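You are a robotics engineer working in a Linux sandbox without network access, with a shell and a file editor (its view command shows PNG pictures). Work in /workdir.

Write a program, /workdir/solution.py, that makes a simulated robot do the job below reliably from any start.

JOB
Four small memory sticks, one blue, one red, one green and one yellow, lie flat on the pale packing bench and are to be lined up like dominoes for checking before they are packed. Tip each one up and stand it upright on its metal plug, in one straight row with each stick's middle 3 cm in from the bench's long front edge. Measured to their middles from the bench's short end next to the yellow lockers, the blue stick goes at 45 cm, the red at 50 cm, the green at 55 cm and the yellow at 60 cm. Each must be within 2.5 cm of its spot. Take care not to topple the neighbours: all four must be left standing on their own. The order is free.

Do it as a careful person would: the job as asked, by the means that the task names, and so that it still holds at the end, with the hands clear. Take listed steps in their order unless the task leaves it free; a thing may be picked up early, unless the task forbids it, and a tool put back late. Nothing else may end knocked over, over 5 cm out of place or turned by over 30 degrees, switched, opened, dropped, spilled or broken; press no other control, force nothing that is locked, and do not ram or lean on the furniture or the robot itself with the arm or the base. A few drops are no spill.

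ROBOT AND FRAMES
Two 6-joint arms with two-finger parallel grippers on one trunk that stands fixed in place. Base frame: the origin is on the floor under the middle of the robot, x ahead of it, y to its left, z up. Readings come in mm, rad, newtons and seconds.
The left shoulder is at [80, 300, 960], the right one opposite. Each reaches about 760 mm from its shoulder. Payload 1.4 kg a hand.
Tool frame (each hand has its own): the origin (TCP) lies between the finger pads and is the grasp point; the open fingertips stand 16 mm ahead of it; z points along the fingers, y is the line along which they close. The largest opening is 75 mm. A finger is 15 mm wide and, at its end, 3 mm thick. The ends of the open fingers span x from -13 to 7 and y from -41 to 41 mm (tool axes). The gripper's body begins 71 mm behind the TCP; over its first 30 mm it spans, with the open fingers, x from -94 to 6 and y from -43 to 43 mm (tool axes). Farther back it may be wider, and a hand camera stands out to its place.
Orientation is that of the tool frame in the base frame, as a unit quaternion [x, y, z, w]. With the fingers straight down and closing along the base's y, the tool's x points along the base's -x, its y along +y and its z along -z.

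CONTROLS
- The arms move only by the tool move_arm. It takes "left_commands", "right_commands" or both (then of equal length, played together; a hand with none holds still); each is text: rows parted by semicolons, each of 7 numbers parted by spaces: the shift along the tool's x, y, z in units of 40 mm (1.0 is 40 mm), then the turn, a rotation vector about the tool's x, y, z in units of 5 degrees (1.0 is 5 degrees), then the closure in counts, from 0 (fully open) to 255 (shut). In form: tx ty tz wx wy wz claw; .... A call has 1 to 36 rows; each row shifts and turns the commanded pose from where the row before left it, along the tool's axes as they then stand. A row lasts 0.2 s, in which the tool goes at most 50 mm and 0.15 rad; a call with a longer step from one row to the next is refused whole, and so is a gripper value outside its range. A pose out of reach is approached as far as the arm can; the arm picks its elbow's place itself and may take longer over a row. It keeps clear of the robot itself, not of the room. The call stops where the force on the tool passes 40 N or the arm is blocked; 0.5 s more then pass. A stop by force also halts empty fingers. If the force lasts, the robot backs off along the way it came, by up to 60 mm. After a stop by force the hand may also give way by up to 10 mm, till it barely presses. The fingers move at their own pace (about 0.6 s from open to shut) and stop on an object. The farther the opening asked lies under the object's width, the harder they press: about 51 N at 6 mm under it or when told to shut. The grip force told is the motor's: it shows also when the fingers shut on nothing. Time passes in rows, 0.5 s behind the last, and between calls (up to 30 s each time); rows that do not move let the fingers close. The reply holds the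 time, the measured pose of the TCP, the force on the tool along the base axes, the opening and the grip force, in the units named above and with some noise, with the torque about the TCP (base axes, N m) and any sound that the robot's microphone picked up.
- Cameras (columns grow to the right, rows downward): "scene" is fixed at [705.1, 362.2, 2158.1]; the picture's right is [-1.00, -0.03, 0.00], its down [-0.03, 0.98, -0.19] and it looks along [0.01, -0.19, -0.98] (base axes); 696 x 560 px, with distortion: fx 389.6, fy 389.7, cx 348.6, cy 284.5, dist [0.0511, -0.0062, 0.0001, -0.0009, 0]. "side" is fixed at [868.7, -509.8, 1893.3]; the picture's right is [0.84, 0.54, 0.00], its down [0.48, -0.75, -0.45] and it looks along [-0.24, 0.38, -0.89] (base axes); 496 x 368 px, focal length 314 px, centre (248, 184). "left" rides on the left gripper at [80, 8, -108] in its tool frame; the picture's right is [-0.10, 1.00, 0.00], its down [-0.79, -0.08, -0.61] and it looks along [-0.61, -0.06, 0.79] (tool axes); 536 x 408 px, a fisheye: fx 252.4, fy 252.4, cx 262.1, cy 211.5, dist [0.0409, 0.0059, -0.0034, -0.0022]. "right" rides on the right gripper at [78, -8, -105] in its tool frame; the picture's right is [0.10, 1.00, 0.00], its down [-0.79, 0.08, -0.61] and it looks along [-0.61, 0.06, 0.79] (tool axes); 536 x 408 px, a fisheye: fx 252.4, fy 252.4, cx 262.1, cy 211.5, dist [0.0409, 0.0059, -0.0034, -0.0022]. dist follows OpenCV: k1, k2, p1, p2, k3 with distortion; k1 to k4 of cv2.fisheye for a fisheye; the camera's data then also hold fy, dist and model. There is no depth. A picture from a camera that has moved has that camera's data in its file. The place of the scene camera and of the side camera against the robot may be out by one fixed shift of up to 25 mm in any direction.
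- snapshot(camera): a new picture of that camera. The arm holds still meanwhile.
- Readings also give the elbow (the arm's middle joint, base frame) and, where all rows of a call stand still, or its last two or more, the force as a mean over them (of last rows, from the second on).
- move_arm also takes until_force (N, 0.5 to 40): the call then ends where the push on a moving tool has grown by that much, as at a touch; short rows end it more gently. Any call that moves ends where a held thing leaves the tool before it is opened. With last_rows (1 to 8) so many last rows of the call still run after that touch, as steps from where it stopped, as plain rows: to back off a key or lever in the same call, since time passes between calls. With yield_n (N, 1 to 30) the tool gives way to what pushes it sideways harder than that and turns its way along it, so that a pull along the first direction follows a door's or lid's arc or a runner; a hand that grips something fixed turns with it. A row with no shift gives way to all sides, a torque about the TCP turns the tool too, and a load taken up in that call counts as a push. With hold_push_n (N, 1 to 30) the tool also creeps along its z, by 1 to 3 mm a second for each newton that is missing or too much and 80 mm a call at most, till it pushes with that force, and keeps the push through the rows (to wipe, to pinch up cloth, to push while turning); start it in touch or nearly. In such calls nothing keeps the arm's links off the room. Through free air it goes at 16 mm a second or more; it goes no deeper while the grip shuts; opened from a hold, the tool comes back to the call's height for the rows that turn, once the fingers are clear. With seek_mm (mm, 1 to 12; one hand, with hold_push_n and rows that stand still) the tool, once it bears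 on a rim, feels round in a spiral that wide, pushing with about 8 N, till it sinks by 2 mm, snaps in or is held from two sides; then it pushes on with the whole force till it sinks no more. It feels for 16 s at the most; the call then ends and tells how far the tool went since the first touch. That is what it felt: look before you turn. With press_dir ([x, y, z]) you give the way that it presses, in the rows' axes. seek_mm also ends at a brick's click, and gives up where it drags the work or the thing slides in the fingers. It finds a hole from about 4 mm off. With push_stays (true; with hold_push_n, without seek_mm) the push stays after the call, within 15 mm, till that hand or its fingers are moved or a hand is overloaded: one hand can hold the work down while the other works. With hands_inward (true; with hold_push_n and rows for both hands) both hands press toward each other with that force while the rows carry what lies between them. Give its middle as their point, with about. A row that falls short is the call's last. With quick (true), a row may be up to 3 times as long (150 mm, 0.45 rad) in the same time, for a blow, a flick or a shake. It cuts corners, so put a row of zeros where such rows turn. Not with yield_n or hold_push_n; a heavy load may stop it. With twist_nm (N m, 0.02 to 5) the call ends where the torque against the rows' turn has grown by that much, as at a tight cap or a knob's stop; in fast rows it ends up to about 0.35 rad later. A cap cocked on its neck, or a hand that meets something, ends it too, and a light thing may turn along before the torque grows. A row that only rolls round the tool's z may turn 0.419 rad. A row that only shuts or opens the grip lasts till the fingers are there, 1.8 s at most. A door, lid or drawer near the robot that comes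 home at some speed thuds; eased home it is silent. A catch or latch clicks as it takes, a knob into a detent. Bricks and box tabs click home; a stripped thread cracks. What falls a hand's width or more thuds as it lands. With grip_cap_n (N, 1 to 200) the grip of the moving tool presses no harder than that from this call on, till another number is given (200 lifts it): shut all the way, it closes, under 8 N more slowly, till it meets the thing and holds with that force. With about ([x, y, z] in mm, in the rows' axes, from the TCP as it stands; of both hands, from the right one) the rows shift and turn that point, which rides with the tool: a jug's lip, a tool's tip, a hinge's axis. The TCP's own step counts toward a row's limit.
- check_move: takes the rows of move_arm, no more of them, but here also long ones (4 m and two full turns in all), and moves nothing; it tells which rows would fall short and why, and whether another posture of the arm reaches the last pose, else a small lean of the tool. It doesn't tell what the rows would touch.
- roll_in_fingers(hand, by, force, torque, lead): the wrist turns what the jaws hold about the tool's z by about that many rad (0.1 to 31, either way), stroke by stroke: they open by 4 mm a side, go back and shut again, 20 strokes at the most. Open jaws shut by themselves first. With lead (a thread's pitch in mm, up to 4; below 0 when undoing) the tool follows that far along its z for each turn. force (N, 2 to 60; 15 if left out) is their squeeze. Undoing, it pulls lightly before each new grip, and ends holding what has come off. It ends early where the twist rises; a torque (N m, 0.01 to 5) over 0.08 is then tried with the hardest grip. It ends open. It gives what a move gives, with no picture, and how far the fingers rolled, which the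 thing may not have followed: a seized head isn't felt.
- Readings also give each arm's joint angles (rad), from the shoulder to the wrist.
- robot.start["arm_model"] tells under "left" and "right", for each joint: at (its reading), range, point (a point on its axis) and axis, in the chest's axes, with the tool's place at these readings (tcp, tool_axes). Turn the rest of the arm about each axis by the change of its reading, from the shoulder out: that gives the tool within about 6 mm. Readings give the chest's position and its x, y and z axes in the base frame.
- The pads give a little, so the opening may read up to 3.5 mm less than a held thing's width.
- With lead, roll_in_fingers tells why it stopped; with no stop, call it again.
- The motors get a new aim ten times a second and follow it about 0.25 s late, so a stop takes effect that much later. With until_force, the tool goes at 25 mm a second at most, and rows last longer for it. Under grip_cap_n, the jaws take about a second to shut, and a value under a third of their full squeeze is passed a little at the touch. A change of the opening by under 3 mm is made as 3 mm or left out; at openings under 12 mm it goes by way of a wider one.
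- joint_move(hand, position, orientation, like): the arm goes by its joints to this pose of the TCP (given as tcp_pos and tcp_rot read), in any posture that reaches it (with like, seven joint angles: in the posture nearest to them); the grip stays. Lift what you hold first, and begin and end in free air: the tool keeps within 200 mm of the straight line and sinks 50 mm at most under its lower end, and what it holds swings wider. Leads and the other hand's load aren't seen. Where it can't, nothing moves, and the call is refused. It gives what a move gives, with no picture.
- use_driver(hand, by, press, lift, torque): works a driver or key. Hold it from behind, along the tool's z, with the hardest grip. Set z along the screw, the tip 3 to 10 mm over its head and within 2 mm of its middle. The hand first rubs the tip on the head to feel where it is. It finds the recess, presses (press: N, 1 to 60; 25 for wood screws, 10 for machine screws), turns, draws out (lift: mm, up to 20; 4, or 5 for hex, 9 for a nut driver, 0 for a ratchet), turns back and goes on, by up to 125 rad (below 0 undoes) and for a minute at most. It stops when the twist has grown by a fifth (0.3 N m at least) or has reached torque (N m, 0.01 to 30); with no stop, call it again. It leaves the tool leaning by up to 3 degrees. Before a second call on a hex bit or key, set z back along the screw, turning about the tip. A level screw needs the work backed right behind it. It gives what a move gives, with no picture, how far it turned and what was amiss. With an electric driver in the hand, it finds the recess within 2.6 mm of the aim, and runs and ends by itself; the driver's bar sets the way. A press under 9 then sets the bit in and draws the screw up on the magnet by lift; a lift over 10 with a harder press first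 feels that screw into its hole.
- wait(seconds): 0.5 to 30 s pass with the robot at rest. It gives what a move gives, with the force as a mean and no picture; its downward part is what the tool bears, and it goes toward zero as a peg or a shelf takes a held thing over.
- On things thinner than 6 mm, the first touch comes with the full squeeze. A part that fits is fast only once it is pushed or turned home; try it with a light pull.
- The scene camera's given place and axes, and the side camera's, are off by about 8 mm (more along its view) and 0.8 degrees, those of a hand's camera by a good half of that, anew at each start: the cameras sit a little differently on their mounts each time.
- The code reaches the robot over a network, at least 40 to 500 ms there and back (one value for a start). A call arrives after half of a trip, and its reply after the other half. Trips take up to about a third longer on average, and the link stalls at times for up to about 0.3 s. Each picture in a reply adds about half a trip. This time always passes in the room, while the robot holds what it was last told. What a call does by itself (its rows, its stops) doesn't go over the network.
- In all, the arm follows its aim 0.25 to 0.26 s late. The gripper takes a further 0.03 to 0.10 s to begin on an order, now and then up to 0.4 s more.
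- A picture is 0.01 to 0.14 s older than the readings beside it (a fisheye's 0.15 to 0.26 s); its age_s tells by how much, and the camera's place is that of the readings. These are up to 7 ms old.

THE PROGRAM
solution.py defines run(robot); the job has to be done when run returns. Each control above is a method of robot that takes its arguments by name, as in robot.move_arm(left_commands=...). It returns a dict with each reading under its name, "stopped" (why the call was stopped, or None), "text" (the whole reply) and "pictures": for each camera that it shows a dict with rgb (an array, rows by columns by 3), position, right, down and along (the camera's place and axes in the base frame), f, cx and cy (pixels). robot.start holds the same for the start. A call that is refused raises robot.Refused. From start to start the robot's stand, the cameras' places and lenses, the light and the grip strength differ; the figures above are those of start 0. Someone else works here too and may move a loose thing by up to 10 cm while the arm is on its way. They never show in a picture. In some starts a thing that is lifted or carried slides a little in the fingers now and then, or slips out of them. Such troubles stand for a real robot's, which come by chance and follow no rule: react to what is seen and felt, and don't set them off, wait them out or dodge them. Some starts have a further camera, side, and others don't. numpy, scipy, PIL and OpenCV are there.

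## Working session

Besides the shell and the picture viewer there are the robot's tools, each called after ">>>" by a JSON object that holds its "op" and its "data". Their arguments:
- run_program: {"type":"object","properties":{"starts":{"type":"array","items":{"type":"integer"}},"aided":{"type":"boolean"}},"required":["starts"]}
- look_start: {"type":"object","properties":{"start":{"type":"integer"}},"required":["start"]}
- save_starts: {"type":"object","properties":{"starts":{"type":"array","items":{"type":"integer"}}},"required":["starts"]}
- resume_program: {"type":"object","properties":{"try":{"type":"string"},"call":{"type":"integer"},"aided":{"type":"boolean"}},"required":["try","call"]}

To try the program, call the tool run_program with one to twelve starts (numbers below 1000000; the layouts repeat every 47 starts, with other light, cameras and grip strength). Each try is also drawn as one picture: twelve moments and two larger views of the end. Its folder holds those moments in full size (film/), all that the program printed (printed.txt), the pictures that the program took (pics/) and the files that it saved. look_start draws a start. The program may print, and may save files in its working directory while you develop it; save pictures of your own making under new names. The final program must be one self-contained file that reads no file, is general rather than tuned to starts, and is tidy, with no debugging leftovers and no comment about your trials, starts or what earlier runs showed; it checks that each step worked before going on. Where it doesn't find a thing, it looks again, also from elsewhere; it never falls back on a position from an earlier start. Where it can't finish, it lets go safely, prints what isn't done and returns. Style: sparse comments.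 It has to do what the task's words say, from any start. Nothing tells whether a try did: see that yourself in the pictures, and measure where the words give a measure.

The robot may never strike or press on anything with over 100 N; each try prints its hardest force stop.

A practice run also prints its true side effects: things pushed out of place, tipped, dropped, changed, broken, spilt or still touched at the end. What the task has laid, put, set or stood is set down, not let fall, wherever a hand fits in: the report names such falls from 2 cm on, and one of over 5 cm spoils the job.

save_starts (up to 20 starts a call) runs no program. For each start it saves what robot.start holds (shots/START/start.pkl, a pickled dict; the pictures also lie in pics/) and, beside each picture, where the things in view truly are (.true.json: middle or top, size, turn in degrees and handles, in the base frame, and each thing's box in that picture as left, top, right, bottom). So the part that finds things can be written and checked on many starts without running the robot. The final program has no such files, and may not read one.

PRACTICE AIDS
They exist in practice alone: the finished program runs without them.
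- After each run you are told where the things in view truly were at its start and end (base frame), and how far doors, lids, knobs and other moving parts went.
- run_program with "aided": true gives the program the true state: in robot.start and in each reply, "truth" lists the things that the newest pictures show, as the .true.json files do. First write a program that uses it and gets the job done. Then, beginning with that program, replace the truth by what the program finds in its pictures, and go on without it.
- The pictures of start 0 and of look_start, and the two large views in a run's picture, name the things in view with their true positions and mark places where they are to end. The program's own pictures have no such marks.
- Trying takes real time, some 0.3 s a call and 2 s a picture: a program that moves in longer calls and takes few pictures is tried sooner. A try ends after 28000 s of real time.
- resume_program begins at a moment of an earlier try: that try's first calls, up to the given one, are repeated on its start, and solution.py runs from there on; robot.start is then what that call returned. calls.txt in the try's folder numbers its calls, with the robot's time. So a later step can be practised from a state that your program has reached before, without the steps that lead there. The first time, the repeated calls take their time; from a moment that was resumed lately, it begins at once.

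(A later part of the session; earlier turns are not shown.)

```bash
cd /workdir/dev; cat vis.py est.py
```

```text
class View:
    """One picture with its lens; axes holds right, down and along as columns."""

    def __init__(self, pic):
        self.rgb = np.asarray(pic["rgb"])
        self.pos = np.array(pic["position"], float)
        self.axes = Rot.from_matrix(np.column_stack([pic["right"], pic["down"], pic["along"]])).as_matrix()
        self.focal = np.array([pic["f"], pic.get("fy", pic["f"])], float)
        self.centre = np.array([pic["cx"], pic["cy"]], float)
        self.fisheye = pic.get("model") == "fisheye"
        self.dist = np.zeros(5)
        given = pic.get("dist")
        if given is not None:
            self.dist[:len(given)] = given

    @property
    def pose(self):
        return self.pos, self.axes

    def _bend(self, t):
        k = self.dist
        return t * (1 + t**2 * (k[0] + t**2 * (k[1] + t**2 * (k[2] + t**2 * k[3]))))

    def _warp(self, xy):
        k1, k2, p1, p2, k3 = self.dist
        x, y = xy[..., 0], xy[..., 1]
        r = x * x + y * y
        g = 1 + r * (k1 + r * (k2 + r * k3))
        return np.stack([x * g + 2 * p1 * x * y + p2 * (r + 2 * x * x),
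                         y * g + p1 * (r + 2 * y * y) + 2 * p2 * x * y], -1)

    def pixel(self, local):
        local = np.asarray(local, float)
        if self.fisheye:
            r = np.hypot(local[..., 0], local[..., 1]) + 1e-9
            xy = local[..., :2] * (self._bend(np.minimum(np.arctan2(r, local[..., 2]), 1.6)) / r)[..., None]
        else:
            xy = self._warp(local[..., :2] / np.maximum(local[..., 2:], 1e-6))
        return xy * self.focal + self.centre

    def ray(self, px):
        seen = (np.asarray(px, float) - self.centre) / self.focal
        if self.fisheye:
            r = np.hypot(seen[..., 0], seen[..., 1]) + 1e-9
            t = r.copy()
            for _ in range(8):
                t = t + r - self._bend(t)
            return np.concatenate([seen * (np.sin(t) / r)[..., None], np.cos(t)[..., None]], -1)
        xy = seen.copy()
        for _ in range(8):
            xy = xy + seen - self._warp(xy)
        v = np.concatenate([xy, np.ones_like(xy[..., :1])], -1)
        return v / np.linalg.norm(v, axis=-1, keepdims=True)

    def project(self, points):
        return self.pixel((np.asarray(points, float) - self.pos) @ self.axes)


def sample(img, px):
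    px = np.asarray(px)
    return ndimage.map_coordinates(img, [px[..., 1], px[..., 0]], order=1, mode="nearest")


def edge_points(view, skip=None):
    grey = cv2.GaussianBlur(np.sqrt(view.rgb.astype(np.float32).mean(2) * 255), (0, 0), 1.1)
    gx, gy = cv2.Scharr(grey, cv2.CV_32F, 1, 0) / 32, cv2.Scharr(grey, cv2.CV_32F, 0, 1) / 32
    mag = np.hypot(gx, gy)
    low = max(1.0, 2.5 * np.median(mag))
    thin = cv2.Canny((gx * 64).astype(np.int16), (gy * 64).astype(np.int16), 64 * low, 100 * low, L2gradient=True) > 0
    thin[:3] = thin[-3:] = thin[:, :3] = thin[:, -3:] = False
    if skip is not None:
        thin &= ~skip
    rows, cols = np.nonzero(thin)
    px = np.column_stack([cols, rows]).astype(float)
    across = np.column_stack([gx[thin], gy[thin]]) / mag[thin][:, None]
    a, b, c = sample(mag, px - across), mag[thin], sample(mag, px + across)
    px += across * np.clip(0.5 * (a - c) / np.minimum(a - 2 * b + c, -1e-6), -0.7, 0.7)[:, None]
    return rows, cols, px, across


def straight_edges(view, skip=None, shortest=14):
    """Straight edges that may run along an axis of the room, as bundles of rays."""
    rows, cols, px, across = edge_points(view, skip)
    rays = view.ray(px)
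    normal = np.cross(rays, view.ray(px + across[:, ::-1] * [1, -1]))
    normal /= np.linalg.norm(normal, axis=1, keepdims=True)
    f, found = view.focal[0], []
    for k, axis in enumerate(view.axes):
        side = np.cross(rays, axis)
        agree = (normal * side).sum(1) / np.linalg.norm(side, axis=1)
        for sign in (1, -1):
            use = np.nonzero(sign * agree > np.cos(0.35))[0]
            mask = np.zeros(view.rgb.shape[:2], np.uint8)
            mask[rows[use], cols[use]] = 1
            label = cv2.connectedComponents(mask, connectivity=8)[1][rows[use], cols[use]]
            todo = [use[label == i] for i in np.nonzero(np.bincount(label) >= shortest)[0]]
            while todo:
                part = todo.pop()
                if len(part) < shortest:
                    continue
                n, t, m = np.linalg.eigh(rays[part].T @ rays[part])[1].T
                along, off = rays[part] @ t, rays[part] @ n * f
                if off.std() < 0.3:
                    found.append(dict(axis=k, n=n, t=t, m=m, rays=rays[part], px=px[part], count=len(part),
                                      spread=along.std(), noise=max(off.std(), 0.12) / f))
                else:
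                    order = part[np.argsort(along)]
                    todo += [order[:len(order) // 2], order[len(order) // 2:]]
    return found


def room_axes(view, edges, prior=0.06):
    """Camera axes that best line the edges up with the room, and the covariance of that turn."""
    kind = np.array([e["axis"] for e in edges])
    n, t, m = (np.array([e[k] for e in edges]) for k in "ntm")
    count, spread, noise = (np.array([e[k] for e in edges]) for k in ("count", "spread", "noise"))
    d = view.axes[kind]
    sigma = np.sqrt(6 * noise**2 / count * ((d * m).sum(1)**2 + ((d * t).sum(1) / spread)**2) + 0.0015**2)
    slope = np.cross(n @ view.axes.T, np.eye(3)[kind])
    miss = (n * d).sum(1)
    weight = np.sqrt(count)
    picks = np.random.default_rng(0).choice(len(edges), (3000, 3), p=count / count.sum())
    lhs, rhs = slope[picks], -miss[picks]
    turns = np.linalg.solve(lhs.transpose(0, 2, 1) @ lhs + 1e-4 * np.eye(3), lhs.transpose(0, 2, 1) @ rhs[..., None])[..., 0]
    off = (miss + turns @ slope.T) / np.hypot(sigma, 0.003)
    score = np.exp(-off**2 / 2) @ weight - 2 * ((turns / prior)**2).sum(1)
    turn = turns[score.argmax()]
    for _ in range(12):
        axes = rot(turn) @ view.axes
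        miss = (n * axes[kind]).sum(1)
        slope = np.cross(n @ axes.T, np.eye(3)[kind])
        w = 1 / (1 + (miss / sigma / 2.5)**2)**2 / sigma**2
        info = slope.T @ (slope * w[:, None]) + np.eye(3) / prior**2
        turn = rotvec(rot(-np.linalg.solve(info, slope.T @ (w * miss) + turn / prior**2)) @ rot(turn))
    for e, m_, s_ in zip(edges, miss, sigma):
        e["fits"] = abs(m_) < 3 * s_
    return rot(turn) @ view.axes, np.linalg.inv(info)


def dark_parts(view, grow=4):
    """Where the hands and other large, dark and colourless things are."""
    if not hasattr(view, "dark"):
        rgb = cv2.GaussianBlur(view.rgb, (0, 0), 1).astype(np.float32)
        value = rgb.max(2)
        dark = (value < 0.33 * np.percentile(value, 90)) & (value - rgb.min(2) < 8 + 0.35 * value)
        _, label, stats, _ = cv2.connectedComponentsWithStats(cv2.morphologyEx(dark.astype(np.uint8), cv2.MORPH_OPEN, np.ones((3, 3), np.uint8)))
        view.dark = ((label > 0) & (stats[label, 4] > 700)).astype(np.uint8)
    return cv2.dilate(view.dark, np.ones((2 * grow + 1,) * 2, np.uint8)) > 0


def find_tip(grey, guess):
    """Pixel of the end of the dark finger that points up the picture near guess."""
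    x, y = np.round(guess).astype(int)
    left, top = x - 34, y - 34
    patch = cv2.GaussianBlur(grey[top:y + 50, left:x + 35], (0, 0), 0.8)
    rows, cols = np.mgrid[-8:15, -12:13]
    inside = (rows > 2) & (np.abs(cols) < 1 + 0.2 * rows)
    outside = (rows < -1) & (np.hypot(rows, cols) < 8) | (rows >= -1) & (rows < 6) & (np.abs(cols) > 6 + 0.8 * rows)
    level = np.log(patch + 10)
    score = (ndimage.minimum_filter(level, footprint=np.pad(outside, ((6, 0), (0, 0))))
             - ndimage.maximum_filter(level, footprint=np.pad(inside, ((6, 0), (0, 0)))))[:68]
    r, c = np.unravel_index(score.argmax(), score.shape)
    if score[r, c] < 0.12:
        return None
    r, c = r + top, c + left
    zoom = 8
    fine = cv2.resize(cv2.GaussianBlur(grey, (0, 0), 0.6)[r - 8:r + 12, c - 10:c + 11], None, fx=zoom, fy=zoom, interpolation=cv2.INTER_CUBIC)
    label = ndimage.label(fine < (np.median(grey[r + 5:r + 11, c - 1:c + 2]) + np.median(grey[r - 7:r - 3, c - 4:c + 5])) / 2)[0]
    rows, cols = np.nonzero(label == label[16 * zoom, 10 * zoom])
    end = rows < rows.min() + 3 * zoom
    return np.array([c - 10 + (cols[end].mean() + 0.5) / zoom - 0.5, r - 8 + rows.min() / zoom - 0.5])


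# A stick's axes are: towards the plug, across its width, through its thickness. Its origin is the middle of its body.
BODY = np.array([40.2, 18.0, 9.3])
PLUG = np.array([11.8, 12.0, 4.5])
CORNERS = np.array([[x, y, z] for x in (-0.5, 0.5) for y in (-0.5, 0.5) for z in (-0.5, 0.5)])
PLUG_CORNERS = CORNERS * PLUG + [(BODY[0] + PLUG[0]) / 2, 0, 0]
def body_shape(size, radius, chamfer):
    return np.vstack([np.sign(CORNERS) * (size / 2 - [back, radius, radius] + (radius - shrink) * np.array([0, np.cos(a), np.sin(a)]))
                      for back, shrink in ((0, chamfer), (chamfer, 0)) for a in np.linspace(0, np.pi / 2, 4)])
SHAPE = body_shape(BODY, 3.2, 1.7)
HUES = {"blue": (222, 22), "red": (357, 20), "green": (135, 35), "yellow": (44, 16)}
PALEST = {"blue": 0.3, "red": 0.36, "green": 0.27, "yellow": 0.55}
EDGE_BIAS = 0.25
LACKS = {"blue": (0.7, 0.3, 0), "red": (0, 0.5, 0.5), "green": (0.5, 0, 0.5), "yellow": (0, 0, 1)}
TINTS = {"blue": (-0.7, -0.3, 1), "red": (1, -0.5, -0.5), "green": (-0.7, 1, -0.3), "yellow": (0.6, 0.4, -1)}


def balanced(view):
    """The picture with its colour cast taken out and the bench's brightness near 1."""
    if not hasattr(view, "even"):
        rgb = cv2.GaussianBlur(view.rgb.astype(np.float32), (0, 0), 0.6)
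        flat = rgb[::3, ::3].reshape(-1, 3)
        high = flat.max(1)
        pale = flat[(high > 90) & (high < 245) & (flat.min(1) > 0.62 * high)]
        cast = np.median(pale / pale.mean(1, keepdims=True), 0) if len(pale) > 50 else 1.0
        view.even = (rgb / cast / np.percentile(flat.mean(1), 92)).astype(np.float32)
    return view.even


def has_hue(rgb, colour, slack=0):
    middle, span = HUES[colour]
    return np.abs((cv2.cvtColor(rgb, cv2.COLOR_RGB2HSV)[..., 0] - middle + 180) % 360 - 180) <= span + slack


def tint_of(rgb, colour):
    return np.minimum(rgb @ TINTS[colour] / (rgb.max(2) + 0.05), has_hue(rgb, colour, 10))


def blobs(view, colour, least=12):
    """Pixels of each patch of this colour."""
    _, sat, value = cv2.split(cv2.cvtColor(balanced(view), cv2.COLOR_RGB2HSV))
    strength = np.minimum(sat / PALEST[colour], value * sat / (0.13 if colour == "yellow" else 0.06)) * has_hue(balanced(view), colour)
    count, label, stats, _ = cv2.connectedComponentsWithStats((strength > 0.7).astype(np.uint8))
    vivid = np.bincount(label[strength > 1], minlength=count)
    return [np.argwhere(label == i)[:, ::-1].astype(float) for i in range(1, count) if stats[i, 4] >= least and vivid[i] > 0.2 * stats[i, 4]]


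def hull_of(view, points):
    return cv2.convexHull(view.project(points).astype(np.float32))


def outline(view, centre, axes):
    """Points round the coloured body as the camera sees it, in the stick's axes: place, outward way, way along the rim."""
    eye = (view.pos - centre) @ axes
    rays = SHAPE - eye
    plane = np.linalg.svd(eye[None])[2][1:]
    ring = SHAPE[cv2.convexHull((rays @ plane.T / (rays @ eye)[:, None] * (eye @ eye)).astype(np.float32), returnPoints=False).ravel()]
    sides = np.roll(ring, -1, 0) - ring
    ends = np.cumsum(np.linalg.norm(sides @ plane.T, axis=1))
    at = np.arange(0, ends[-1], 1.3 * np.linalg.norm(eye) / view.focal[0])
    k = np.searchsorted(ends, at, side="right")
    points = ring[k] + sides[k] * (1 - (ends[k] - at) / np.diff(ends, prepend=0)[k])[:, None]
    ways = sides[k] / np.linalg.norm(sides[k], axis=1, keepdims=True)
    outs = np.cross(ways, points - eye)
    outs /= np.linalg.norm(outs, axis=1, keepdims=True) * np.sign((outs * points).sum(1))[:, None]
    return points, outs, ways


def trace(view, colour, centre, axes, reach):
    """Rays to where the colour really ends near the expected outline, leaving out what fingers or plug hide."""
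    points, outs, ways = outline(view, centre, axes)
    px = view.project(centre + points @ axes.T)
    across = view.project(centre + (points + outs) @ axes.T) - px
    across /= np.linalg.norm(across, axis=1, keepdims=True)
    hidden = np.zeros(len(px), bool)
    if (view.pos - centre) @ axes[:, 0] > BODY[0] / 2:
        plug = hull_of(view, centre + PLUG_CORNERS @ axes.T)
        hidden = np.array([cv2.pointPolygonTest(plug, tuple(p), True) > -1 for p in px]) & (outs[:, 0] > 0.3)
        hidden &= abs(unit(view.pos - centre) @ axes[:, 0]) > 0.3
    steps = np.arange(-reach - 3, reach + 3.1, 0.5)
    spots = px[:, None] + across[:, None] * steps[:, None]
    rgb = np.stack([sample(balanced(view)[..., k], spots) for k in range(3)], -1)
    tint, value = tint_of(rgb, colour), rgb.max(2)
    murky = value < 0.4 * np.median(value[tint >= min(0.3, tint.max())])
    tint = ndimage.gaussian_filter1d(tint * ~murky, 1.0, axis=1, mode="nearest")
    rise = ndimage.gaussian_filter1d(rgb @ LACKS[colour], 1.2, axis=1, order=1, mode="nearest")
    vivid = max(0.2, np.percentile(tint.max(1), 80))
    inside = np.maximum(tint / vivid, (murky | (value < 0.25)) & (outs[:, :1] < -0.8))
    fade = np.zeros_like(tint)
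    fade[:, 6:-6] = inside[:, :-12] - tint[:, 10:-2] / vivid - 0.3
    best = (np.maximum(rise, 0) * np.maximum(fade, 0) * np.exp(-(steps / reach)**2 / 2))[:, 6:-6].argmax(1) + 6
    each = np.arange(len(px))
    for _ in range(2):
        best = np.clip(best + np.argmax([rise[each, best + k] for k in (-1, 0, 1)], 0) - 1, 6, len(steps) - 7)
    a, b, c = (rise[each, best + k] for k in (-1, 0, 1))
    px = px + across * (steps[best] + 0.25 * np.clip((a - c) / np.minimum(a - 2 * b + c, -1e-9), -1, 1))[:, None]
    hidden |= (value[each, best + 6] < 0.3) | (sample(view.dark, spots[each, best + 6]) > 0)
    good = ~hidden & (b >= np.maximum(a, c)) & (b > 0.008) & (fade[each, best] > 0) & (tint[each, best + 6] < 0.25)
    return points[good], outs[good], ways[good], view.ray(px[good]) @ view.axes.T, int((good | ~hidden & ~murky.any(1)).sum())


def fit_stick(view, colour, start, shift, turn, expected=None):
    """Fit the body's outline. shift and turn say how far, in the stick's axes, it may be from the expected pose."""
    (centre, axes), (centre0, axes0) = start, expected or start
    prior = np.diag(np.r_[np.broadcast_to(shift, 3), turn, 0.08]**-2)
    x = np.r_[(centre - centre0) @ axes0, rotvec(axes0.T @ axes), 0]
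    dark_parts(view)
    for reach in (8, 6, 4, 3, 2):
        centre, axes = centre0 + axes0 @ x[:3], axes0 @ rot(x[3:6])
        if not 30 < (centre - view.pos) @ view.axes[:, 2] < 700:
            return None
        points, outs, ways, rays, open_count = trace(view, colour, centre, axes, reach)
        if len(points) < 10:
            return None
        gain = view.focal[0] / np.linalg.norm(centre - view.pos)

        def misses(x):
            a = axes0 @ rot(x[3:6])
            k = np.cross(ways @ a.T, rays)
            k /= np.linalg.norm(k, axis=1, keepdims=True) * np.sign((k * (outs @ a.T)).sum(1))[:, None]
            return ((view.pos - centre0 - axes0 @ x[:3] - points @ a.T) * k).sum(1) * gain + EDGE_BIAS + x[6]

        for _ in range(4):
            miss = misses(x)
            slope = np.column_stack([(misses(x + h) - miss) / 1e-4 for h in np.eye(7) * 1e-4])
            w = 1 / (1 + (miss / (0.3 * reach))**2) / 0.5**2
            info = slope.T @ (slope * w[:, None]) + prior
            x = x - np.linalg.solve(info, slope.T @ (w * miss) + prior @ x)
    count = int((np.abs(misses(x)) < 1).sum())
    return dict(centre=centre0 + axes0 @ x[:3], axes=axes0 @ rot(x[3:6]), cov=np.linalg.inv(info), count=count, share=count / open_count)


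def yawed(yaw):
    return rot([0, 0, yaw])


def plug_signs(view, colour, centre, axes):
    """Evidence, for or against, of a plug at this end: crisp edges along its outline, and a notch in the colour."""
    rgb = balanced(view)
    rim, plug, body = np.zeros((3,) + rgb.shape[:2], np.uint8)
    shape = hull_of(view, centre + PLUG_CORNERS @ axes.T).round().astype(np.int32)
    cv2.polylines(rim, [shape], True, 1)
    cv2.fillConvexPoly(plug, shape, 1)
    cv2.fillConvexPoly(body, hull_of(view, centre + SHAPE @ axes.T).round().astype(np.int32), 1)
    around = ((cv2.dilate(body, np.ones((5, 5), np.uint8)) == 0) & ~dark_parts(view, grow=3)).astype(np.float32)
    fine, coarse = (cv2.GaussianBlur(np.log(rgb.mean(2) + 0.1) * around, (0, 0), blur) / (cv2.GaussianBlur(around, (0, 0), blur) + 1e-6) for blur in (0.8, 3))
    inner = cv2.erode(around, np.ones((3, 3), np.uint8))
    crisp = cv2.dilate(np.hypot(*np.gradient(fine - coarse)) * inner, np.ones((3, 3), np.uint8))
    signs = (np.minimum(crisp[rim * inner > 0], 0.04) - 0.015).sum()
    if (view.pos - centre) @ axes[:, 0] > BODY[0] / 2:
        tint = tint_of(rgb, colour)
        signs += 0.02 * np.clip(1 - 2 * tint[plug * body > 0] / np.median(tint[body > 0]), -1, 1).sum()
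    return signs


FINGERTIP = np.array([5.8, 0, 16])
FINGERTIP_OUT = 2.0
CHAMFER = 2.8
CAMERA = np.array([80.0, 0, -108])
UP = np.array([0.0, 0.0, 1.0])
STICK_CORNERS = np.vstack([CORNERS * BODY, PLUG_CORNERS])
FLAT, ON_EDGE, UPRIGHT = np.eye(3), rot([np.pi / 2, 0, 0]), np.column_stack([-UP, [1, 0, 0], [0, -1, 0]])
COMPASS = np.array([[np.cos(a), np.sin(a)] for a in np.arange(24) * np.pi / 12])


def match_blob(view, blob, choices):
    """Of these orientations, the one and the place at which the body best covers the blob, and how badly."""
    extent = (blob @ COMPASS.T).max(0) + 0.3
    way = view.axes @ view.ray(blob.mean(0))
    results = []
    for axes in choices:
        centre = view.pos + way * view.focal[0] * 20 / np.sqrt(len(blob))
        for _ in range(2):
            middle = view.project(centre)
            model = ((view.project(centre + SHAPE @ axes.T) - middle) @ COMPASS.T).max(0)
            terms = np.column_stack([COMPASS, model])
            x = np.linalg.lstsq(terms, extent, rcond=None)[0]
            centre = view.pos + view.axes @ view.ray(x[:2]) * np.linalg.norm(centre - view.pos) / max(x[2], 0.2)
        results.append((np.std(terms @ x - extent) / np.sqrt(len(blob)), centre, axes))
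    return min(results, key=lambda r: r[0])


def rest_height(axes):
    return -(STICK_CORNERS @ axes[2]).min()


def resting_sticks(view, colour, rest, level_known, known=None):
    """Sticks of this colour that rest in this way; known is the pose in which this one was seen before."""
    found, spin = [], np.abs(rest[2])
    for blob in blobs(view, colour, 60):
        if len(blob) > 6000 or blob.min() < 3 or (blob.max(0) > np.array(view.rgb.shape[1::-1]) - 4).any():
            continue
        badness, centre, axes = match_blob(view, blob, [yawed(a) @ rest for a in np.arange(18) * np.pi / 18])
        if badness > 0.08 or centre[2] > view.pos[2] - 20:
            continue
        if level_known and abs(centre[2] - rest_height(rest)) > 6 + 0.2 * view.pos[2]:
            continue
        fits = [fit_stick(view, colour, (centre, yawed(turn) @ axes), 40, 0.003 + 0.3 * spin) for turn in (0, np.pi)]
        fits = [dict(fit, badness=badness, plug=plug_signs(view, colour, fit["centre"], fit["axes"])) for fit in fits if fit and fit["share"] > 0.6]
        for fit in fits:
            if known and np.linalg.norm(fit["centre"] - known[0]) < 12 and fit["axes"][:, 0] @ known[1][:, 0] > 0.95:
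                fit["plug"] += 0.4
        if fits and max(fit["plug"] for fit in fits) > 0.25:
            found.append(max(fits, key=lambda fit: fit["plug"]))
            found[-1]["all"] = [round(float(fit["plug"]), 2) for fit in fits]  #D
    if known and not found and np.abs(known[1][2]) @ spin > 0.9 and np.linalg.norm(known[0] - view.pos) < 200:
        fit = fit_stick(view, colour, known, 4 - 2 * spin, 0.003 + 0.05 * spin)
        if fit and fit["share"] > 0.7 and fit["count"] > 30:
            found.append(dict(fit, badness=0))
    return found


def covering_poses(view, colour, centre, axes, reach, turns):
    """For each turn about the line of sight, the nearby place at which the body best covers its colour."""
    worth = np.where(dark_parts(view, grow=1), 0, -1).astype(np.float32)
    for blob in blobs(view, colour):
        worth[blob[:, 1].astype(int), blob[:, 0].astype(int)] = 1
    distance = np.linalg.norm(centre - view.pos)
    sight, middle = (centre - view.pos) / distance, view.project(centre)
    half, span = int(30 * view.focal[0] / distance), int(reach * view.focal[0] / distance)
    x, y = np.round(middle).astype(int)
    if not (0 <= x < worth.shape[1] and 0 <= y < worth.shape[0]):
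        return
    edge = half + span
    patch = np.pad(worth, edge)[y:y + 2 * edge + 1, x:x + 2 * edge + 1]
    rows, cols = np.ogrid[-span:span + 1, -span:span + 1]
    for turn in turns:
        turned = rot(sight * turn) @ axes
        shape = np.zeros((2 * half + 1,) * 2, np.float32)
        cv2.fillConvexPoly(shape, (hull_of(view, centre + SHAPE @ turned.T) - [x - half, y - half]).round().astype(np.int32), 1)
        score = cv2.matchTemplate(patch, shape, cv2.TM_CCORR) / shape.sum() - 0.1 * np.hypot(rows, cols) / span
        r, c = np.unravel_index(score.argmax(), score.shape)
        if score[r, c] > 0.15:
            yield view.pos + view.axes @ view.ray(middle + [c - span, r - span]) * distance, turned


def find_near(view, colour, expected, shift, turn, reach=20, turns=(0,)):
    """The best fit of a stick within reach of its expected pose, or None."""
    starts = [expected, *covering_poses(view, colour, *expected, reach, turns)]
    fits = [fit_stick(view, colour, start, shift, turn, expected) for start in starts]
    view.tried = fits  #D
    fits = [fit for fit in fits if fit and fit["share"] > 0.55 and fit["count"] > 15 and np.linalg.norm(fit["centre"] - expected[0]) < reach + 5]
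    return max(fits, key=lambda fit: fit["count"] * fit["share"], default=None)


class Calibration:
    """Turns an arm's readings into poses in the bench's frame: x in from the front edge, y along from the lockers' end,
    z up from the top. Unknowns: six joint offsets, the camera's shift and turn on its mount, and the arm's place."""

    def __init__(self):
        self.spread = np.array([0.035] * 6 + [5.0] * 3 + [0.008] * 3 + [3000.0] * 3)
        self.prior, self.x = np.zeros((2, 15))
        self.facts = []

    def start_from(self, other):
        self.prior[12:] = self.x[12:] = other.x[12:]
        self.spread[12:] = 25

    def add(self, view, kind, slopes, misses, sigma):
        """Take in a measurement. Those of one kind from like postures share their faults, and count as one."""
        self.facts.append((kind, view.state.q, np.column_stack([slopes, misses + slopes @ self.x]) / np.reshape(sigma, (-1, 1))))
        kinds, postures, blocks = zip(*self.facts)
        alike = (np.array(kinds) == np.array(kinds)[:, None]) * np.exp(-cdist(postures, postures, "sqeuclidean") / 0.08)
        share = np.repeat(1 / alike.sum(1), [len(block) for block in blocks])
        slopes, values = np.vstack(blocks)[:, :-1], np.vstack(blocks)[:, -1]
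        for soft in (1000, 20, 8, 4, 2, 2, 2):
            weighted = slopes.T * share / (1 + ((values - slopes @ self.x) / soft)**2)
            self.x = np.linalg.solve(weighted @ slopes + np.diag(self.spread**-2), weighted @ values + self.prior / self.spread**2)
        self.place(view)

    @staticmethod
    def slopes_at(state):
        """How the hand's camera shifts and turns with each unknown."""
        shift, turn = np.zeros((2, 3, 15))
        shift[:, :6] = np.cross(state.joint_axes, state.p + state.R @ CAMERA - state.joint_points).T
        turn[:, :6] = state.joint_axes.T
        shift[:, 6:9] = turn[:, 9:12] = state.R
        shift[:, 12:] = np.eye(3)
        return shift, turn

    def tool(self, state):
        return (state.p + self.x[:6] @ np.cross(state.joint_axes, state.p - state.joint_points) + self.x[12:],
                rot(self.x[:6] @ state.joint_axes) @ state.R)

    def place(self, view):
        view.pos, view.axes = ride(self.tool(view.state), (view.mount[0] + self.x[6:9], rot(self.x[9:12]) @ view.mount[1]))

    def use_room(self, view):
        self.place(view)
        view.edges = straight_edges(view, dark_parts(view))
        if len(view.edges) >= 6:
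            axes, cov = room_axes(view, view.edges)
            variance, ways = np.linalg.eigh(cov)
            self.add(view, "room", ways.T @ self.slopes_at(view.state)[1], ways.T @ rotvec(axes @ view.axes.T), np.sqrt(variance + 0.003**2))

    def use_fingertips(self, view):
        grey = view.rgb.astype(np.float32).mean(2)
        tips = FINGERTIP + np.outer([-1, 1], [0, view.state.width / 2 + FINGERTIP_OUT, 0])

        def pixels(mount):
            return view.pixel((tips - view.mount[0] - mount[:3]) @ rot(mount[3:]) @ view.mount[1]).ravel()

        seen = [find_tip(grey, guess) for guess in pixels(self.x[6:12]).reshape(2, 2)]
        if any(s is None for s in seen):
            return False
        for sigma in (3.0, 0.4):
            mount, slopes = self.x[6:12], np.zeros((4, 15))
            slopes[:, 6:12] = np.column_stack([(pixels(mount + h) - pixels(mount)) / 1e-4 for h in np.eye(6) * 1e-4])
            self.add(view, f"tips {sigma}", slopes, np.ravel(seen) - pixels(mount), sigma)
        return True

    def use_point(self, view, kind, local, ways, distances, sigma):
        """A point seen at local, in the camera's axes, truly lies this far from the bench's corner along each way."""
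        (shift, turn), offset, ways = self.slopes_at(view.state), view.axes @ local, np.atleast_2d(ways)
        self.add(view, kind, ways @ (shift + np.cross(turn.T, offset).T), distances - ways @ (view.pos + offset), sigma)

    def use_rim(self, view, across, low, high, least=40):
        """Find the bench top's front (across=0) or end (across=1): the innermost long edge between low and high."""
        found = []
        for edge in view.edges:
            way = view.axes @ edge["rays"].mean(0)
            if edge["axis"] == 1 - across and edge.get("fits") and way[2] < -0.1:
                point = view.pos - way * view.pos[2] / way[2]
                if low < point[across] < high and np.linalg.norm(point - view.pos) < 600 and (across == 0 or point[0] > 0):
                    found.append((np.arctan2(way[across], -way[2]), edge["count"]))
        if not found:
            return False
        angles, counts = np.array(found).T
        apart = np.abs(angles - angles[:, None])
        lengths = (apart < 0.006) @ counts
        if lengths.max() < least:
            return False
        inner = np.where(lengths >= least, angles, -np.inf).argmax()
        distance = view.pos[2] / np.cos(angles[inner])
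        same = apart[np.where(apart[inner] * distance < 1.5 * CHAMFER, lengths, 0).argmax()] < 0.006
        angle = np.average(angles[same], weights=counts[same])
        normal = np.cos(angle) * np.eye(3)[across] + np.sin(angle) * UP
        sight = np.sin(angle) * np.eye(3)[across] - np.cos(angle) * UP
        self.use_point(view, f"rim {across}", distance * sight @ view.axes, normal,
                       CHAMFER * (normal[1] if across else -normal[2]), 0.7 + 0.003 * distance)
        return True
```

```bash
cd /workdir/dev; sed -n '/def search/,/def grip_for/p' job.py; ls /workdir/runs | tail -12; cd /workdir/runs/013_start18; ls; grep -n "PRACTICE" notes.txt; awk '/PRACTICE/{f=1} f' notes.txt | grep -v " go " | cut -c1-200 | head -120
```

```text
    def search(self, colour):
        """Look for a lying stick, first where it was last seen."""
        places = [(self.right, over(x, y, 110, heading, 55)) for x, y, heading in ((20, 230, 10), (20, 80, 0), (20, 370, 30), (110, 150, 10))]
        places += [(self.left, over(x, y, 120, heading, 55)) for x, y, heading in ((20, 480, -10), (20, 630, 0), (40, 380, -45), (110, 560, 0))]
        last = self.last_seen.get(colour, places[0][1][0])
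        for arm, pose in sorted(places, key=lambda place: np.linalg.norm(place[1][0] + [40, 0, 0] - last)):
            self.travel(arm, arm.nearest(pose))
            if colour in self.spot_resting(self.look(arm), self.unplaced()):
                return
        raise Lost(f"the {colour} stick is nowhere to be seen")

    def other(self, arm):
        return self.left if arm is self.right else self.right

    def grip_for(self, arm, stick, side, colour):
012_start4
012_start7
012_start8
012_start9
013_start16
013_start17
013_start18
013_start19
013_start20
013_start21
013_start22
013_start23
calls.txt
film
film.png
log.pkl
notes.txt
pics
printed.txt
solution.py
212:121 PRACTICE ('release', 'green') (-9, 0, 0)
121 PRACTICE ('release', 'green') (-9, 0, 0)
125   look left rims [True, False] moved [-0.  0. -0.]
125   green near: None [None]
125 TROUBLE the green stick did not stay standing
125 == green ['green', 'red', 'blue']
130   travel right way 0 needed 15
131   travel left way 0 needed 15
133   look left rims [True, False] moved [-0.  0. -0.]
133   yellow near: (array([2. , 1.5, 0.9]), array([-0.2, -0.1,  0.2]), 78, 1.0) [1.0, 1.0]
133   yellow stands [ 33.8 598.2  -1.4]
133 == green ['green', 'red', 'blue']
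133   travel left way 0 needed 15
135   look left rims [True, False] moved [-0.1 -0.  -0. ]
135   green rests 2 [ 33.2 568.6   3.7] yaw 270.0
135   red rests 2 [ 64.5 154.7   1.2] yaw 199.3
135   blue rests 2 [ 63.  106.7   2.4] yaw 199.2
135 == green ['green', 'red', 'blue']
135   relay left 2 [ 75.  380.    4.7] 290.0
135   travel left way 0 needed 9
137   look left rims [True, False] moved [ 0.4 -0.  -0.2]
138 == green ['green', 'red', 'blue']
138   travel left way 0 needed 15
140    moving [-0.7  0.2 -0.2]
142   look left rims [True, False] moved [ 0. -0.  0.]
142   green rests 2 [ 32.7 566.2   2.6] yaw 89.6
142 == green ['green', 'red', 'blue']
142   relay left 0 [ 75.  380.    4.7] 184.99999999999997
142   travel left way 0 needed 10
144   look left rims [True, False] moved [ 0.  0. -0.]
145 == green ['green', 'red', 'blue']
145   travel left way 0 needed 15
147    moving [-0.5  0.6  0.5]
149    moving [-0.5  0.6  0.6]
151   look left rims [True, False] moved [-0. -0. -0.]
151   green rests 2 [ 33.2 566.3   2.3] yaw 89.7
151 == green ['green', 'red', 'blue']
151   relay left 0 [ 75.  380.    4.7] 184.99999999999997
151   travel left way 0 needed 11
153   look left rims [True, False] moved [ 0.  0. -0.]
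154 == green ['green', 'red', 'blue']
154   travel left way 0 needed 15
156   look left rims [True, False] moved [-0. -0. -0.]
156   green rests 2 [ 33.  566.1   2.7] yaw 89.7
156 == green ['green', 'red', 'blue']
156   relay left 0 [ 75.  380.    4.7] 184.99999999999997
156   travel left way 0 needed 10
158   look left rims [True, False] moved [-0.  0.  0.]
159 == green ['green', 'red', 'blue']
159   travel left way 0 needed 15
161    moving [-0.5  0.2  0.6]
163   look left rims [True, False] moved [ 0. -0.  0.]
163   green rests 2 [ 33.2 566.1   2.4] yaw 89.7
163 == green ['green', 'red', 'blue']
163   relay left 0 [ 75.  380.    4.7] 184.99999999999997
163   travel left way 0 needed 10
165   look left rims [True, False] moved [ 0. -0. -0.]
166 == green ['green', 'red', 'blue']
166   travel left way 0 needed 15
168    moving [-0.9 -0.  -0. ]
170    moving [-0.9 -0.   0.1]
172   look left rims [True, False] moved [ 0. -0.  0.]
172   green rests 2 [ 32.8 566.4   2.8] yaw 89.7
172 == green ['green', 'red', 'blue']
172   relay left 0 [ 75.  380.    4.7] 184.99999999999997
172   travel left way 0 needed 10
174   look left rims [True, False] moved [-0.  0.  0.]
175 == green ['green', 'red', 'blue']
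175   travel left way 0 needed 15
177    moving [ 0.1 -0.1  0.8]
179   look left rims [True, False] moved [ 0. -0.  0.]
179   green rests 2 [ 33.2 566.1   2.2] yaw 89.7
179 == green ['green', 'red', 'blue']
179   relay left 0 [ 75.  380.    4.7] 184.99999999999997
179   travel left way 0 needed 10
181   look left rims [True, False] moved [-0.  0.  0.]
182 == green ['green', 'red', 'blue']
182   travel left way 0 needed 15
184    moving [-0.7  0.   0.1]
186    moving [-0.8  0.3  0.2]
188   look left rims [True, False] moved [-0. -0.  0.]
188   green rests 2 [ 33.  566.4   2.9] yaw 89.7
188 == green ['green', 'red', 'blue']
188   relay left 0 [ 75.  380.    4.7] 184.99999999999997
188   travel left way 0 needed 10
190   look left rims [True, False] moved [-0.  0.  0.]
191 == green ['green', 'red', 'blue']
191   travel left way 0 needed 15
193   look left rims [True, False] moved [ 0. -0.  0.]
193   green rests 2 [ 33.  566.5   2.7] yaw 89.7
193 == green ['green', 'red', 'blue']
193   relay left 0 [ 75.  380.    4.7] 184.99999999999997
193   travel left way 0 needed 10
195    moving [-0.  -0.7 -0.3]
197    moving [-0.  -0.8 -0.3]
199   look left rims [True, False] moved [ 0. -0. -0.]
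200 == green ['green', 'red', 'blue']
200   travel left way 0 needed 15
202   look left rims [True, False] moved [ 0. -0.  0.]
202   green rests 2 [ 32.6 566.2   3.1] yaw 89.5
202 == green ['green', 'red', 'blue']
202   relay left 0 [ 75.  380.    4.7] 184.99999999999997
202   travel left way 0 needed 11
204   look left rims [True, False] moved [-0.  0.  0.]
205 == green ['green', 'red', 'blue']
205   travel left way 0 needed 15
207   look left rims [True, False] moved [ 0. -0.  0.]
207   green rests 2 [ 32.5 566.4   3. ] yaw 89.6
207 == green ['green', 'red', 'blue']
207   relay left 0 [ 75.  380.    4.7] 184.99999999999997
207   travel left way 0 needed 9
209   look left rims [True, False] moved [ 0. -0.  0.]
210 == green ['green', 'red', 'blue']
210   travel left way 0 needed 15
212   look left rims [True, False] moved [ 0. -0.  0.]
212   green rests 2 [ 32.8 566.5   2.9] yaw 89.7
212 == green ['green', 'red', 'blue']
212   relay left 0 [ 75.  380.    4.7] 184.99999999999997
212   travel left way 0 needed 10
214    moving [ 0.4 -0.4 -0.7]
216   look left rims [True, False] moved [ 0. -0. -0.]
```

```bash
cd /workdir/dev; cat lib.py show.py show2.py
```

```text
import pickle,json,glob,os,sys
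for f in ('kin.py','vis.py','est.py','arm.py','job.py'): exec(open('/workdir/dev/'+f).read())
from mont import mont
np.set_printoptions(precision=2,suppress=True,linewidth=170)
def loadpic(f):
    d=json.load(open(f[:-4]+'.json')); d['rgb']=cv2.imread(f)[...,::-1].copy(); return d
def draw_edges(v,E):
    im=v.rgb.copy()
    for e in E:
        if e.get('fits'):
            p=e['px'].round().astype(int); im[p[:,1],p[:,0]]=[(255,0,0),(0,200,0),(0,0,255)][e['axis']]
    return im
def draw_fit(v,f,zoom=5,half=45):
    c=v.project(f['centre']).round().astype(int); x0,y0=c-half
    pad=cv2.copyMakeBorder(v.rgb,200,200,200,200,cv2.BORDER_CONSTANT)
    im=cv2.resize(pad[y0+200:y0+200+2*half,x0+200:x0+200+2*half],None,fx=zoom,fy=zoom,interpolation=cv2.INTER_CUBIC)
    P,O,W=outline(v,f['centre'],f['axes'])
    for p in v.project(f['centre']+P@f['axes'].T):
        cv2.circle(im,tuple((((p-[x0,y0])+.5)*zoom).astype(int)),1,(255,0,255),-1)
    q=((v.project(f['centre']+PLUG_CORNERS@f['axes'].T)-[x0,y0]+.5)*zoom).astype(int)
    for i in range(8):
        for j in (i|1,i|2,i|4): cv2.line(im,tuple(q[i]),tuple(q[j]),(0,255,255),1)
    return im
def note(*a): print(*a)
def keep(v): pass
def keep_fit(v,f,a=None): pass
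def load_run(name):
    d=sorted(glob.glob(f'/workdir/runs/{name}*'))[0]; L=pickle.load(open(d+'/log.pkl','rb'))
    files=[f for f in sorted(glob.glob(d+'/pics/*.png'),key=lambda f:int(os.path.basename(f).split('_')[0])) if not os.path.basename(f).startswith('000')]
    snaps=[i+1 for i,c in enumerate(L['calls']) if c[0]=='snapshot']; L['file']=dict(zip(snaps,files)); L['dir']=d
    L['V']={v['call']:v for v in L['views']}
    T={t['name']:t for t in L['start'].get('truth',[])}
    if 'packing bench top' in T: b=T['packing bench top']['top']; L['C0']=np.array([b[0]-300,b[1]-600,910.])
    return L
def view_of(L,call):
    v=View(loadpic(L['file'][call])); w=L['V'].get(call)
    if w: v.state=SimpleNamespace(**w['state']); v.mount=w['mount']; v.pos=w['pos']; v.axes=w['axes']; v.x=w['x']
    return v
def truth_at(L,call,name):
    return [t for t in L['calls'][call-1][2].get('truth',[]) if name in t['name']]
from lib import *
L=load_run(sys.argv[1]); ims=[]; mode=sys.argv[2]
for c in map(int,sys.argv[3:]):
    v=view_of(L,c)
    if mode=='full': ims.append(v.rgb)
    elif mode=='crop': ims.append(cv2.resize(v.rgb[60:290,140:400],None,fx=1.5,fy=1.5,interpolation=cv2.INTER_CUBIC))
    else:
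        for f in L['fits']:
            if f['call']==c: v.pos,v.axes=f['pos'],f['cam']; ims.append(draw_fit(v,f,3,60))
mont(ims,3 if mode=='full' else 4,'../m1.png')
from lib import *
# RUN:call ... draws the fits, with trace points
ims=[]
for a in sys.argv[1:]:
    run,c=a.split(':'); c=int(c); L=load_run(run); v=view_of(L,c)
    for f in L['fits']:
        if f['call']==c and f.get('args'):
            v.pos,v.axes=f['pos'],f['cam']; colour,exp,d,k=f['args']
            g=find_near(v,colour,exp,*d,**k) or max([t for t in v.tried if t],key=lambda t:t['share']*t['count'])
            half=38 if np.linalg.norm(g['centre']-v.pos)>150 else 66; z=7 if half==38 else 4
            im=draw_fit(v,g,z,half)
            P,O,W,rays,n=trace(v,colour,g['centre'],g['axes'],2)
            x0=v.project(g['centre']).round().astype(int)-half
            for p in v.pixel(rays@v.axes): cv2.circle(im,tuple((((p-x0)+.5)*z).astype(int)),2,(0,0,0),-1)
            print(a,colour,exp[1].T@(g['centre']-exp[0]),np.degrees(rotvec(exp[1].T@g['axes'])),g['count'],round(g['share'],2),[t.get('tilt') for t in truth_at(L,c,colour)])
            ims.append(cv2.resize(im,(400,400),interpolation=cv2.INTER_AREA))
mont(ims,4,'../m1.png')
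```

```bash
cd /workdir/dev; python show.py 013_start18 full 125 135 137 142 144 153; cat ../runs/013_start18/printed.txt | tail -20
```

```text
practice drop: ('release', 'green') (-9, 0, 0)
the green stick did not stay standing
Not done: the green stick does not stand on its spot.
```

View /workdir/m1.png

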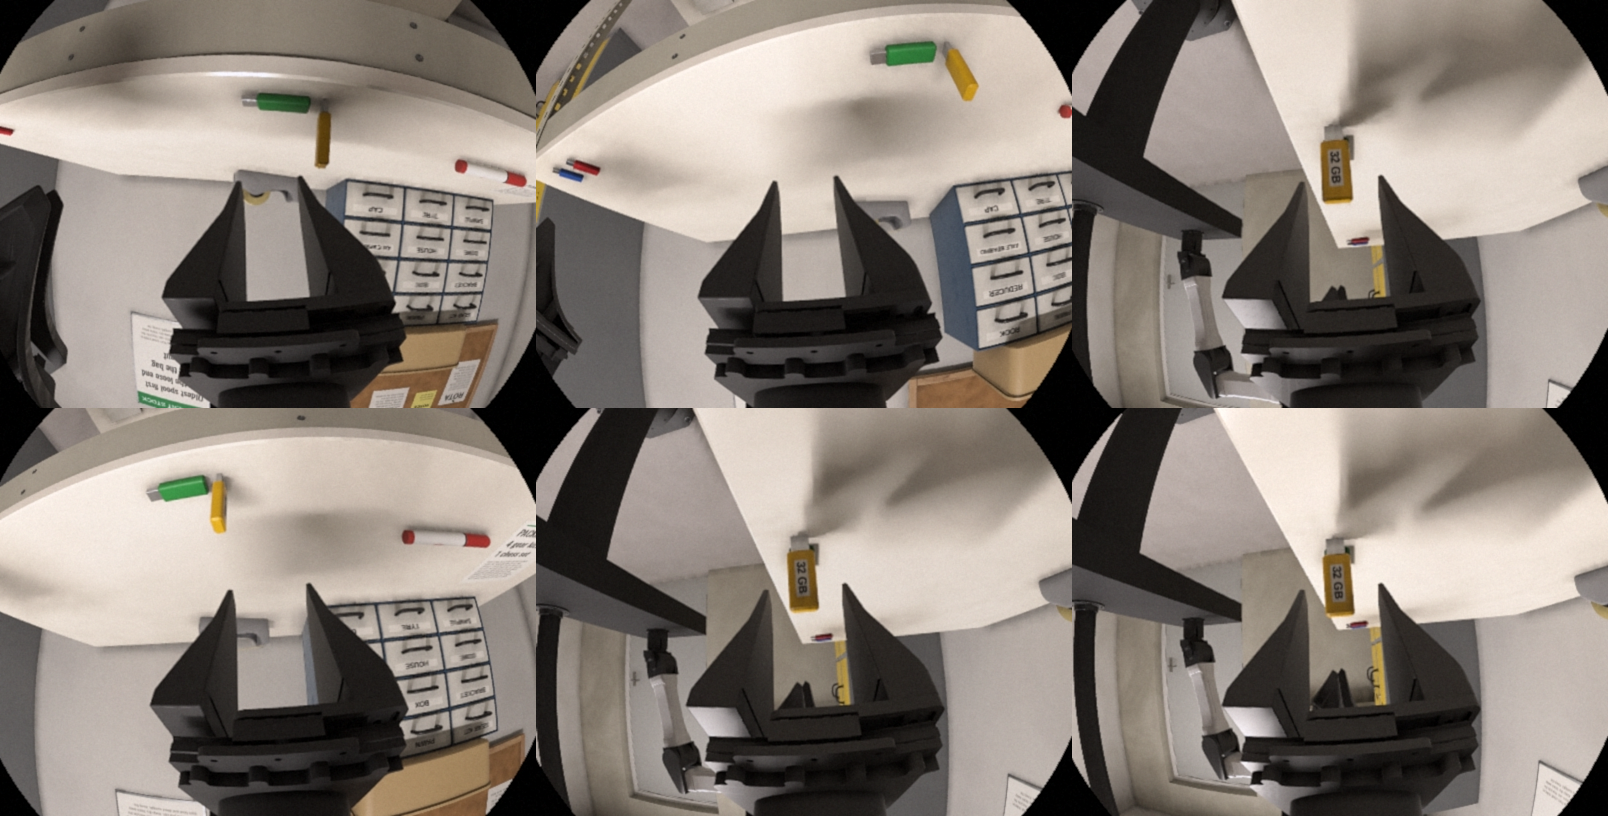

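```bash
cd /workdir/runs/013_start19; cat printed.txt | tail -30; awk '/PRACTICE .*release/{f=1} f' notes.txt | cut -c1-200 | head -110
```

```text
practice drop: ('taken', 'yellow') None
practice drop
practice drop: ('release', 'red') (0, 16, 0)
the red stick did not stay standing
the left hand has no clear way
the left hand has no clear way
the left hand has no clear way
the left hand has no clear way
the right arm cannot reach there
the right arm cannot reach there
the right arm cannot reach there
the right arm cannot reach there
the right arm cannot reach there
the right arm cannot reach there
the right arm cannot reach there
the right arm cannot reach there
the right arm cannot reach there
the right arm cannot reach there
the right arm cannot reach there
the right arm cannot reach there
Not done: the red stick does not stand on its spot.
Not done: the blue stick does not stand on its spot.
220 PRACTICE ('release', 'red') (0, 16, 0)
221    left go [ 43.  496.7  47.1] miss [-0.2 -2.1 -1.2] [-0.1  0.2 -0.1] tries -1
223    left go [  7.3 498.3  91.1] miss [-1.1  0.2 -5.3] [ 0.3  0.8 -0.2] tries -1
224   look left rims [True, False] moved [-0.2  0.   0. ]
224   red near: None [0.11]
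224 TROUBLE the red stick did not stay standing
224 == red ['red', 'blue']
227    left go [-19.9 498.8 130.5] miss [ 1.5  0.2 -1.9] [0.1 0.2 0.2] tries -1
229    right go [-85.1 354.7 135.7] miss [0.9 0.3 1.2] [ 0.2 -0.1 -0.3] tries -1
229   travel right way 0 needed 15
230    right go [ -0.2 199.2 120. ] miss [-0.2 -0.8 -0. ] [-0.1 -0.2 -0.1] tries -1
230   travel left way 0 needed 15
231    left go [-50.  525.9 110.7] miss [-0.   0.9  0.7] [0.1 0.2 0.2] tries -1
232   look left rims [True, False] moved [-0.2  0.1 -0.1]
232   yellow near: (array([ 0. , -0.5, -4.2]), array([-0.2,  0.2,  0.2]), 82, 1.0) [1.0, 1.0]
232   yellow stands [ 29.7 600.8  -0. ]
232   green near: (array([ 0.4,  2.8, -1.8]), array([-1.5,  0.4,  0. ]), 80, 1.0) [1.0, 1.0]
232   green stands [ 39.5 550.9  -0.3]
232 == red ['red', 'blue']
232   travel left way 0 needed 15
233    left go [ 20.6 480.6 119.2] miss [ 0.7  0.6 -0.8] [-0.2  0.2 -0.1] tries -1
234   look left rims [True, True] moved [-0.3 -0.8  0.1]
234   red rests 2 [ 78.9 486.    3.4] yaw 181.4
234   blue rests 2 [ 63.7 104.9   2.5] yaw 200.4
234 == red ['red', 'blue']
234   relay left 0 [ 75.  380.    4.7] 155.0
234   travel left way 0 needed 15
235    left go [ 34.5 484.9  57.8] miss [-1.3 -0.1 -1.1] [ 0.   0.2 -0.2] tries -1
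236   look left rims [True, False] moved [ 0.2 -0.  -0. ]
236   red rests 2 [ 78.1 486.8   3. ] yaw 181.4
236   grasp off [-27.1  -0.6 -41.9]
237    left go [ 61.2 486.1  29.9] miss [-0.3 -0.3 -0.2] [-0.1  0.1 -0. ] tries 0
238   look left rims [True, False] moved [ 0.1 -0.  -0. ]
238   red rests 2 [ 77.5 486.6   3.5] yaw 181.2
238   grasp off [  0.2  -0.  -13.6]
239    left go [ 60.1 486.   17. ] miss [-0.8 -0.3  0.2] [ 0.3  0.6 -0.2] tries 0
240   look left rims [True, True] moved [ 0.   0.1 -0. ]
240   red rests 2 [ 77.1 486.3   4.2] yaw 181.3
240   grasp off [-0.4  0.2  0.4]
241   width 17.2 held [-7.9  0.  19.7]
242    left go [ 60.1 485.9  39.4] miss [-0.3  0.4  0.6] [-0.1 -0.1 -0. ] tries -1
242 TROUBLE the left hand has no clear way
242 == red ['red', 'blue']
245    right go [-26.4 189.4 160.8] miss [ 0.3  0.3 -0.6] [0.  0.1 0.3] tries -1
245 == red ['red', 'blue']
246    left go [ 58.8 486.   20.3] miss [-1.3 -0.  -4.3] [ 0.2  0.5 -0. ] tries -1
247    left go [ 57.7 486.1  16.9] miss [-1.1  0.1 -1.4] [-0.   0.1 -0. ] tries -1
247    down [ 74.7 486.5   4.2] behind -1.4 [ 3.9 -1.1  1.3]
248    left go [ 57.7 485.1  15.9] miss [-1.1 -1.  -0.4] [ 0.   0.1 -0.1] tries -1
248    down [ 74.7 485.4   3.2] behind -0.4 [-7.   2.6 -0.2]
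249    left go [ 59.4 486.6  16.1] miss [0.5 0.7 1.9] [-0.1 -0.2  0.1] tries -1
249    down [ 76.5 486.9   3.6] behind 1.8 [ 6.1 -2.8  5.4]
250    left go [ 59.3 485.1  15.6] miss [ 0.3 -0.8  3.5] [-0.2 -0.5 -0.1] tries -1
250    down [ 76.4 485.4   3.2] behind 3.4 [ 1.9 -0.6  4. ]
251    left go [ 61.3 484.9  15.7] miss [ 2.3 -1.   5.7] [-0.3 -0.9  0. ] tries -1
251    down [ 78.6 485.2   3.4] behind 5.5 [ 6.7 -2.1  5.1]
252    left go [ 62.1 484.8  16.4] miss [ 0.8 -0.1  1.8] [-0.1 -0.4 -0. ] tries -1
254    left go [ 40.1 484.9  46.2] miss [ 0.1  0.7 -3.8] [ 0.   0.3 -0.3] tries -1
254 == red ['red', 'blue']
254   travel left way 0 needed 15
255    left go [ 20.3 479.5 117.2] miss [ 0.4 -0.5 -2.8] [0.  0.  0.1] tries -1
256   look left rims [True, True] moved [-0.   0.3 -0. ]
256   red rests 2 [ 80.6 483.3   4.9] yaw 180.8
256   blue rests 2 [ 61.5 101.4   3.3] yaw 199.4
256 == red ['red', 'blue']
256   relay left 0 [ 75.  380.    4.7] 155.0
256   travel left way 0 needed 15
257    left go [ 38.4 483.4  60.1] miss [ 0.8  0.7 -0.3] [ 0.1 -0.3  0. ] tries -1
258    moving [ 0.  -0.2 -0.8]
260    moving [ 0.2  0.5 -0.4]
262   look left rims [True, False] moved [ 0.1 -0.  -0. ]
262   red rests 2 [ 81.  486.5   3.1] yaw 181.3
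262   grasp off [-25.9  -2.2 -44.1]
263    left go [ 63.1 485.2  29.2] miss [-1.4 -1.  -1. ] [ 0.2 -0.1 -0.2] tries 0
264   look left rims [True, False] moved [ 0. -0. -0.]
264   red rests 2 [ 80.3 486.6   3.2] yaw 181.0
264   grasp off [ -0.7  -1.  -12.9]
265    left go [ 62.8 485.   16.8] miss [-0.9 -1.3  0.4] [ 0.1  0.1 -0.1] tries 0
266   look left rims [True, False] moved [ 0. -0. -0.]
266   red rests 2 [ 81.  486.7   3.6] yaw 180.6
266   grasp off [-1.6 -1.6 -0.1]
267   width 17.2 held [-8.5 -0.  20.9]
268    left go [ 62.1 484.9  39. ] miss [-1.3 -0.4  0.3] [ 0.  -0.  -0.1] tries -1
268 TROUBLE the left hand has no clear way
268 == red ['red', 'blue']
271    right go [-52.8 178.3 206.9] miss [ 0.6 -0.8  2.3] [ 0.2 -0.2 -0.2] tries -1
271 == red ['red', 'blue']
272    left go [ 61.  484.5  21.4] miss [-1.1 -0.5 -3.6] [ 0.3  0.7 -0.2] tries -1
273    left go [ 60.7 484.4  19.2] miss [-0.3 -0.1 -0.2] [-0. -0. -0.] tries -1
273    down [ 78.7 484.7   5.7] behind -0.2 [1.8 0.2 1.3]
274    left go [ 61.9 484.1  16.5] miss [ 1.  -0.4 -0.9] [-0.1 -0.1  0.1] tries -1
274    down [ 80.  484.4   3. ] behind -1.0 [ 4.7 -1.5  3.7]
275    left go [ 61.9 484.3  16.7] miss [ 0.9 -0.1  1.3] [-0.1 -0.1  0.1] tries -1
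275    down [ 80.  484.6   3.2] behind 1.2 [ 3.2 -1.5  1.6]
276    left go [ 62.6 483.8  16.7] miss [ 1.4 -0.6  3.4] [-0.1 -0.3  0.1] tries -1
276    down [ 80.6 484.1   3.3] behind 3.3 [ 5.9 -2.1  2.8]
277    left go [ 63.1 483.8  16.6] miss [ 2.  -0.6  5.4] [-0.4 -0.7  0. ] tries -1
277    down [ 81.3 484.    3.4] behind 5.2 [ 6.9 -2.   3.1]
278    left go [ 63.4 484.   16.4] miss [0.3 0.2 0.8] [0.1 0.  0.1] tries -1
280    left go [ 42.4 483.4  47.7] miss [-0.4  0.4 -2.8] [0.3 0.5 0.1] tries -1
280 == red ['red', 'blue']
280   travel left way 0 needed 15
281    left go [ 21.2 479.2 121.3] miss [ 1.1 -0.7  1.3] [-0.3 -0.   0.1] tries -1
282   look left rims [True, False] moved [-0.  0. -0.]
282   red rests 2 [ 81.5 482.1   5.4] yaw 180.7
282   blue rests 2 [ 62.1 100.9   3.5] yaw 200.3
282 == red ['red', 'blue']
282   relay left 0 [ 75.  380.    4.7] 155.0
282   travel left way 0 needed 15
283    left go [ 38.2 481.9  60.8] miss [-0.2  0.4 -0.1] [ 0.   0.  -0.1] tries -1
```

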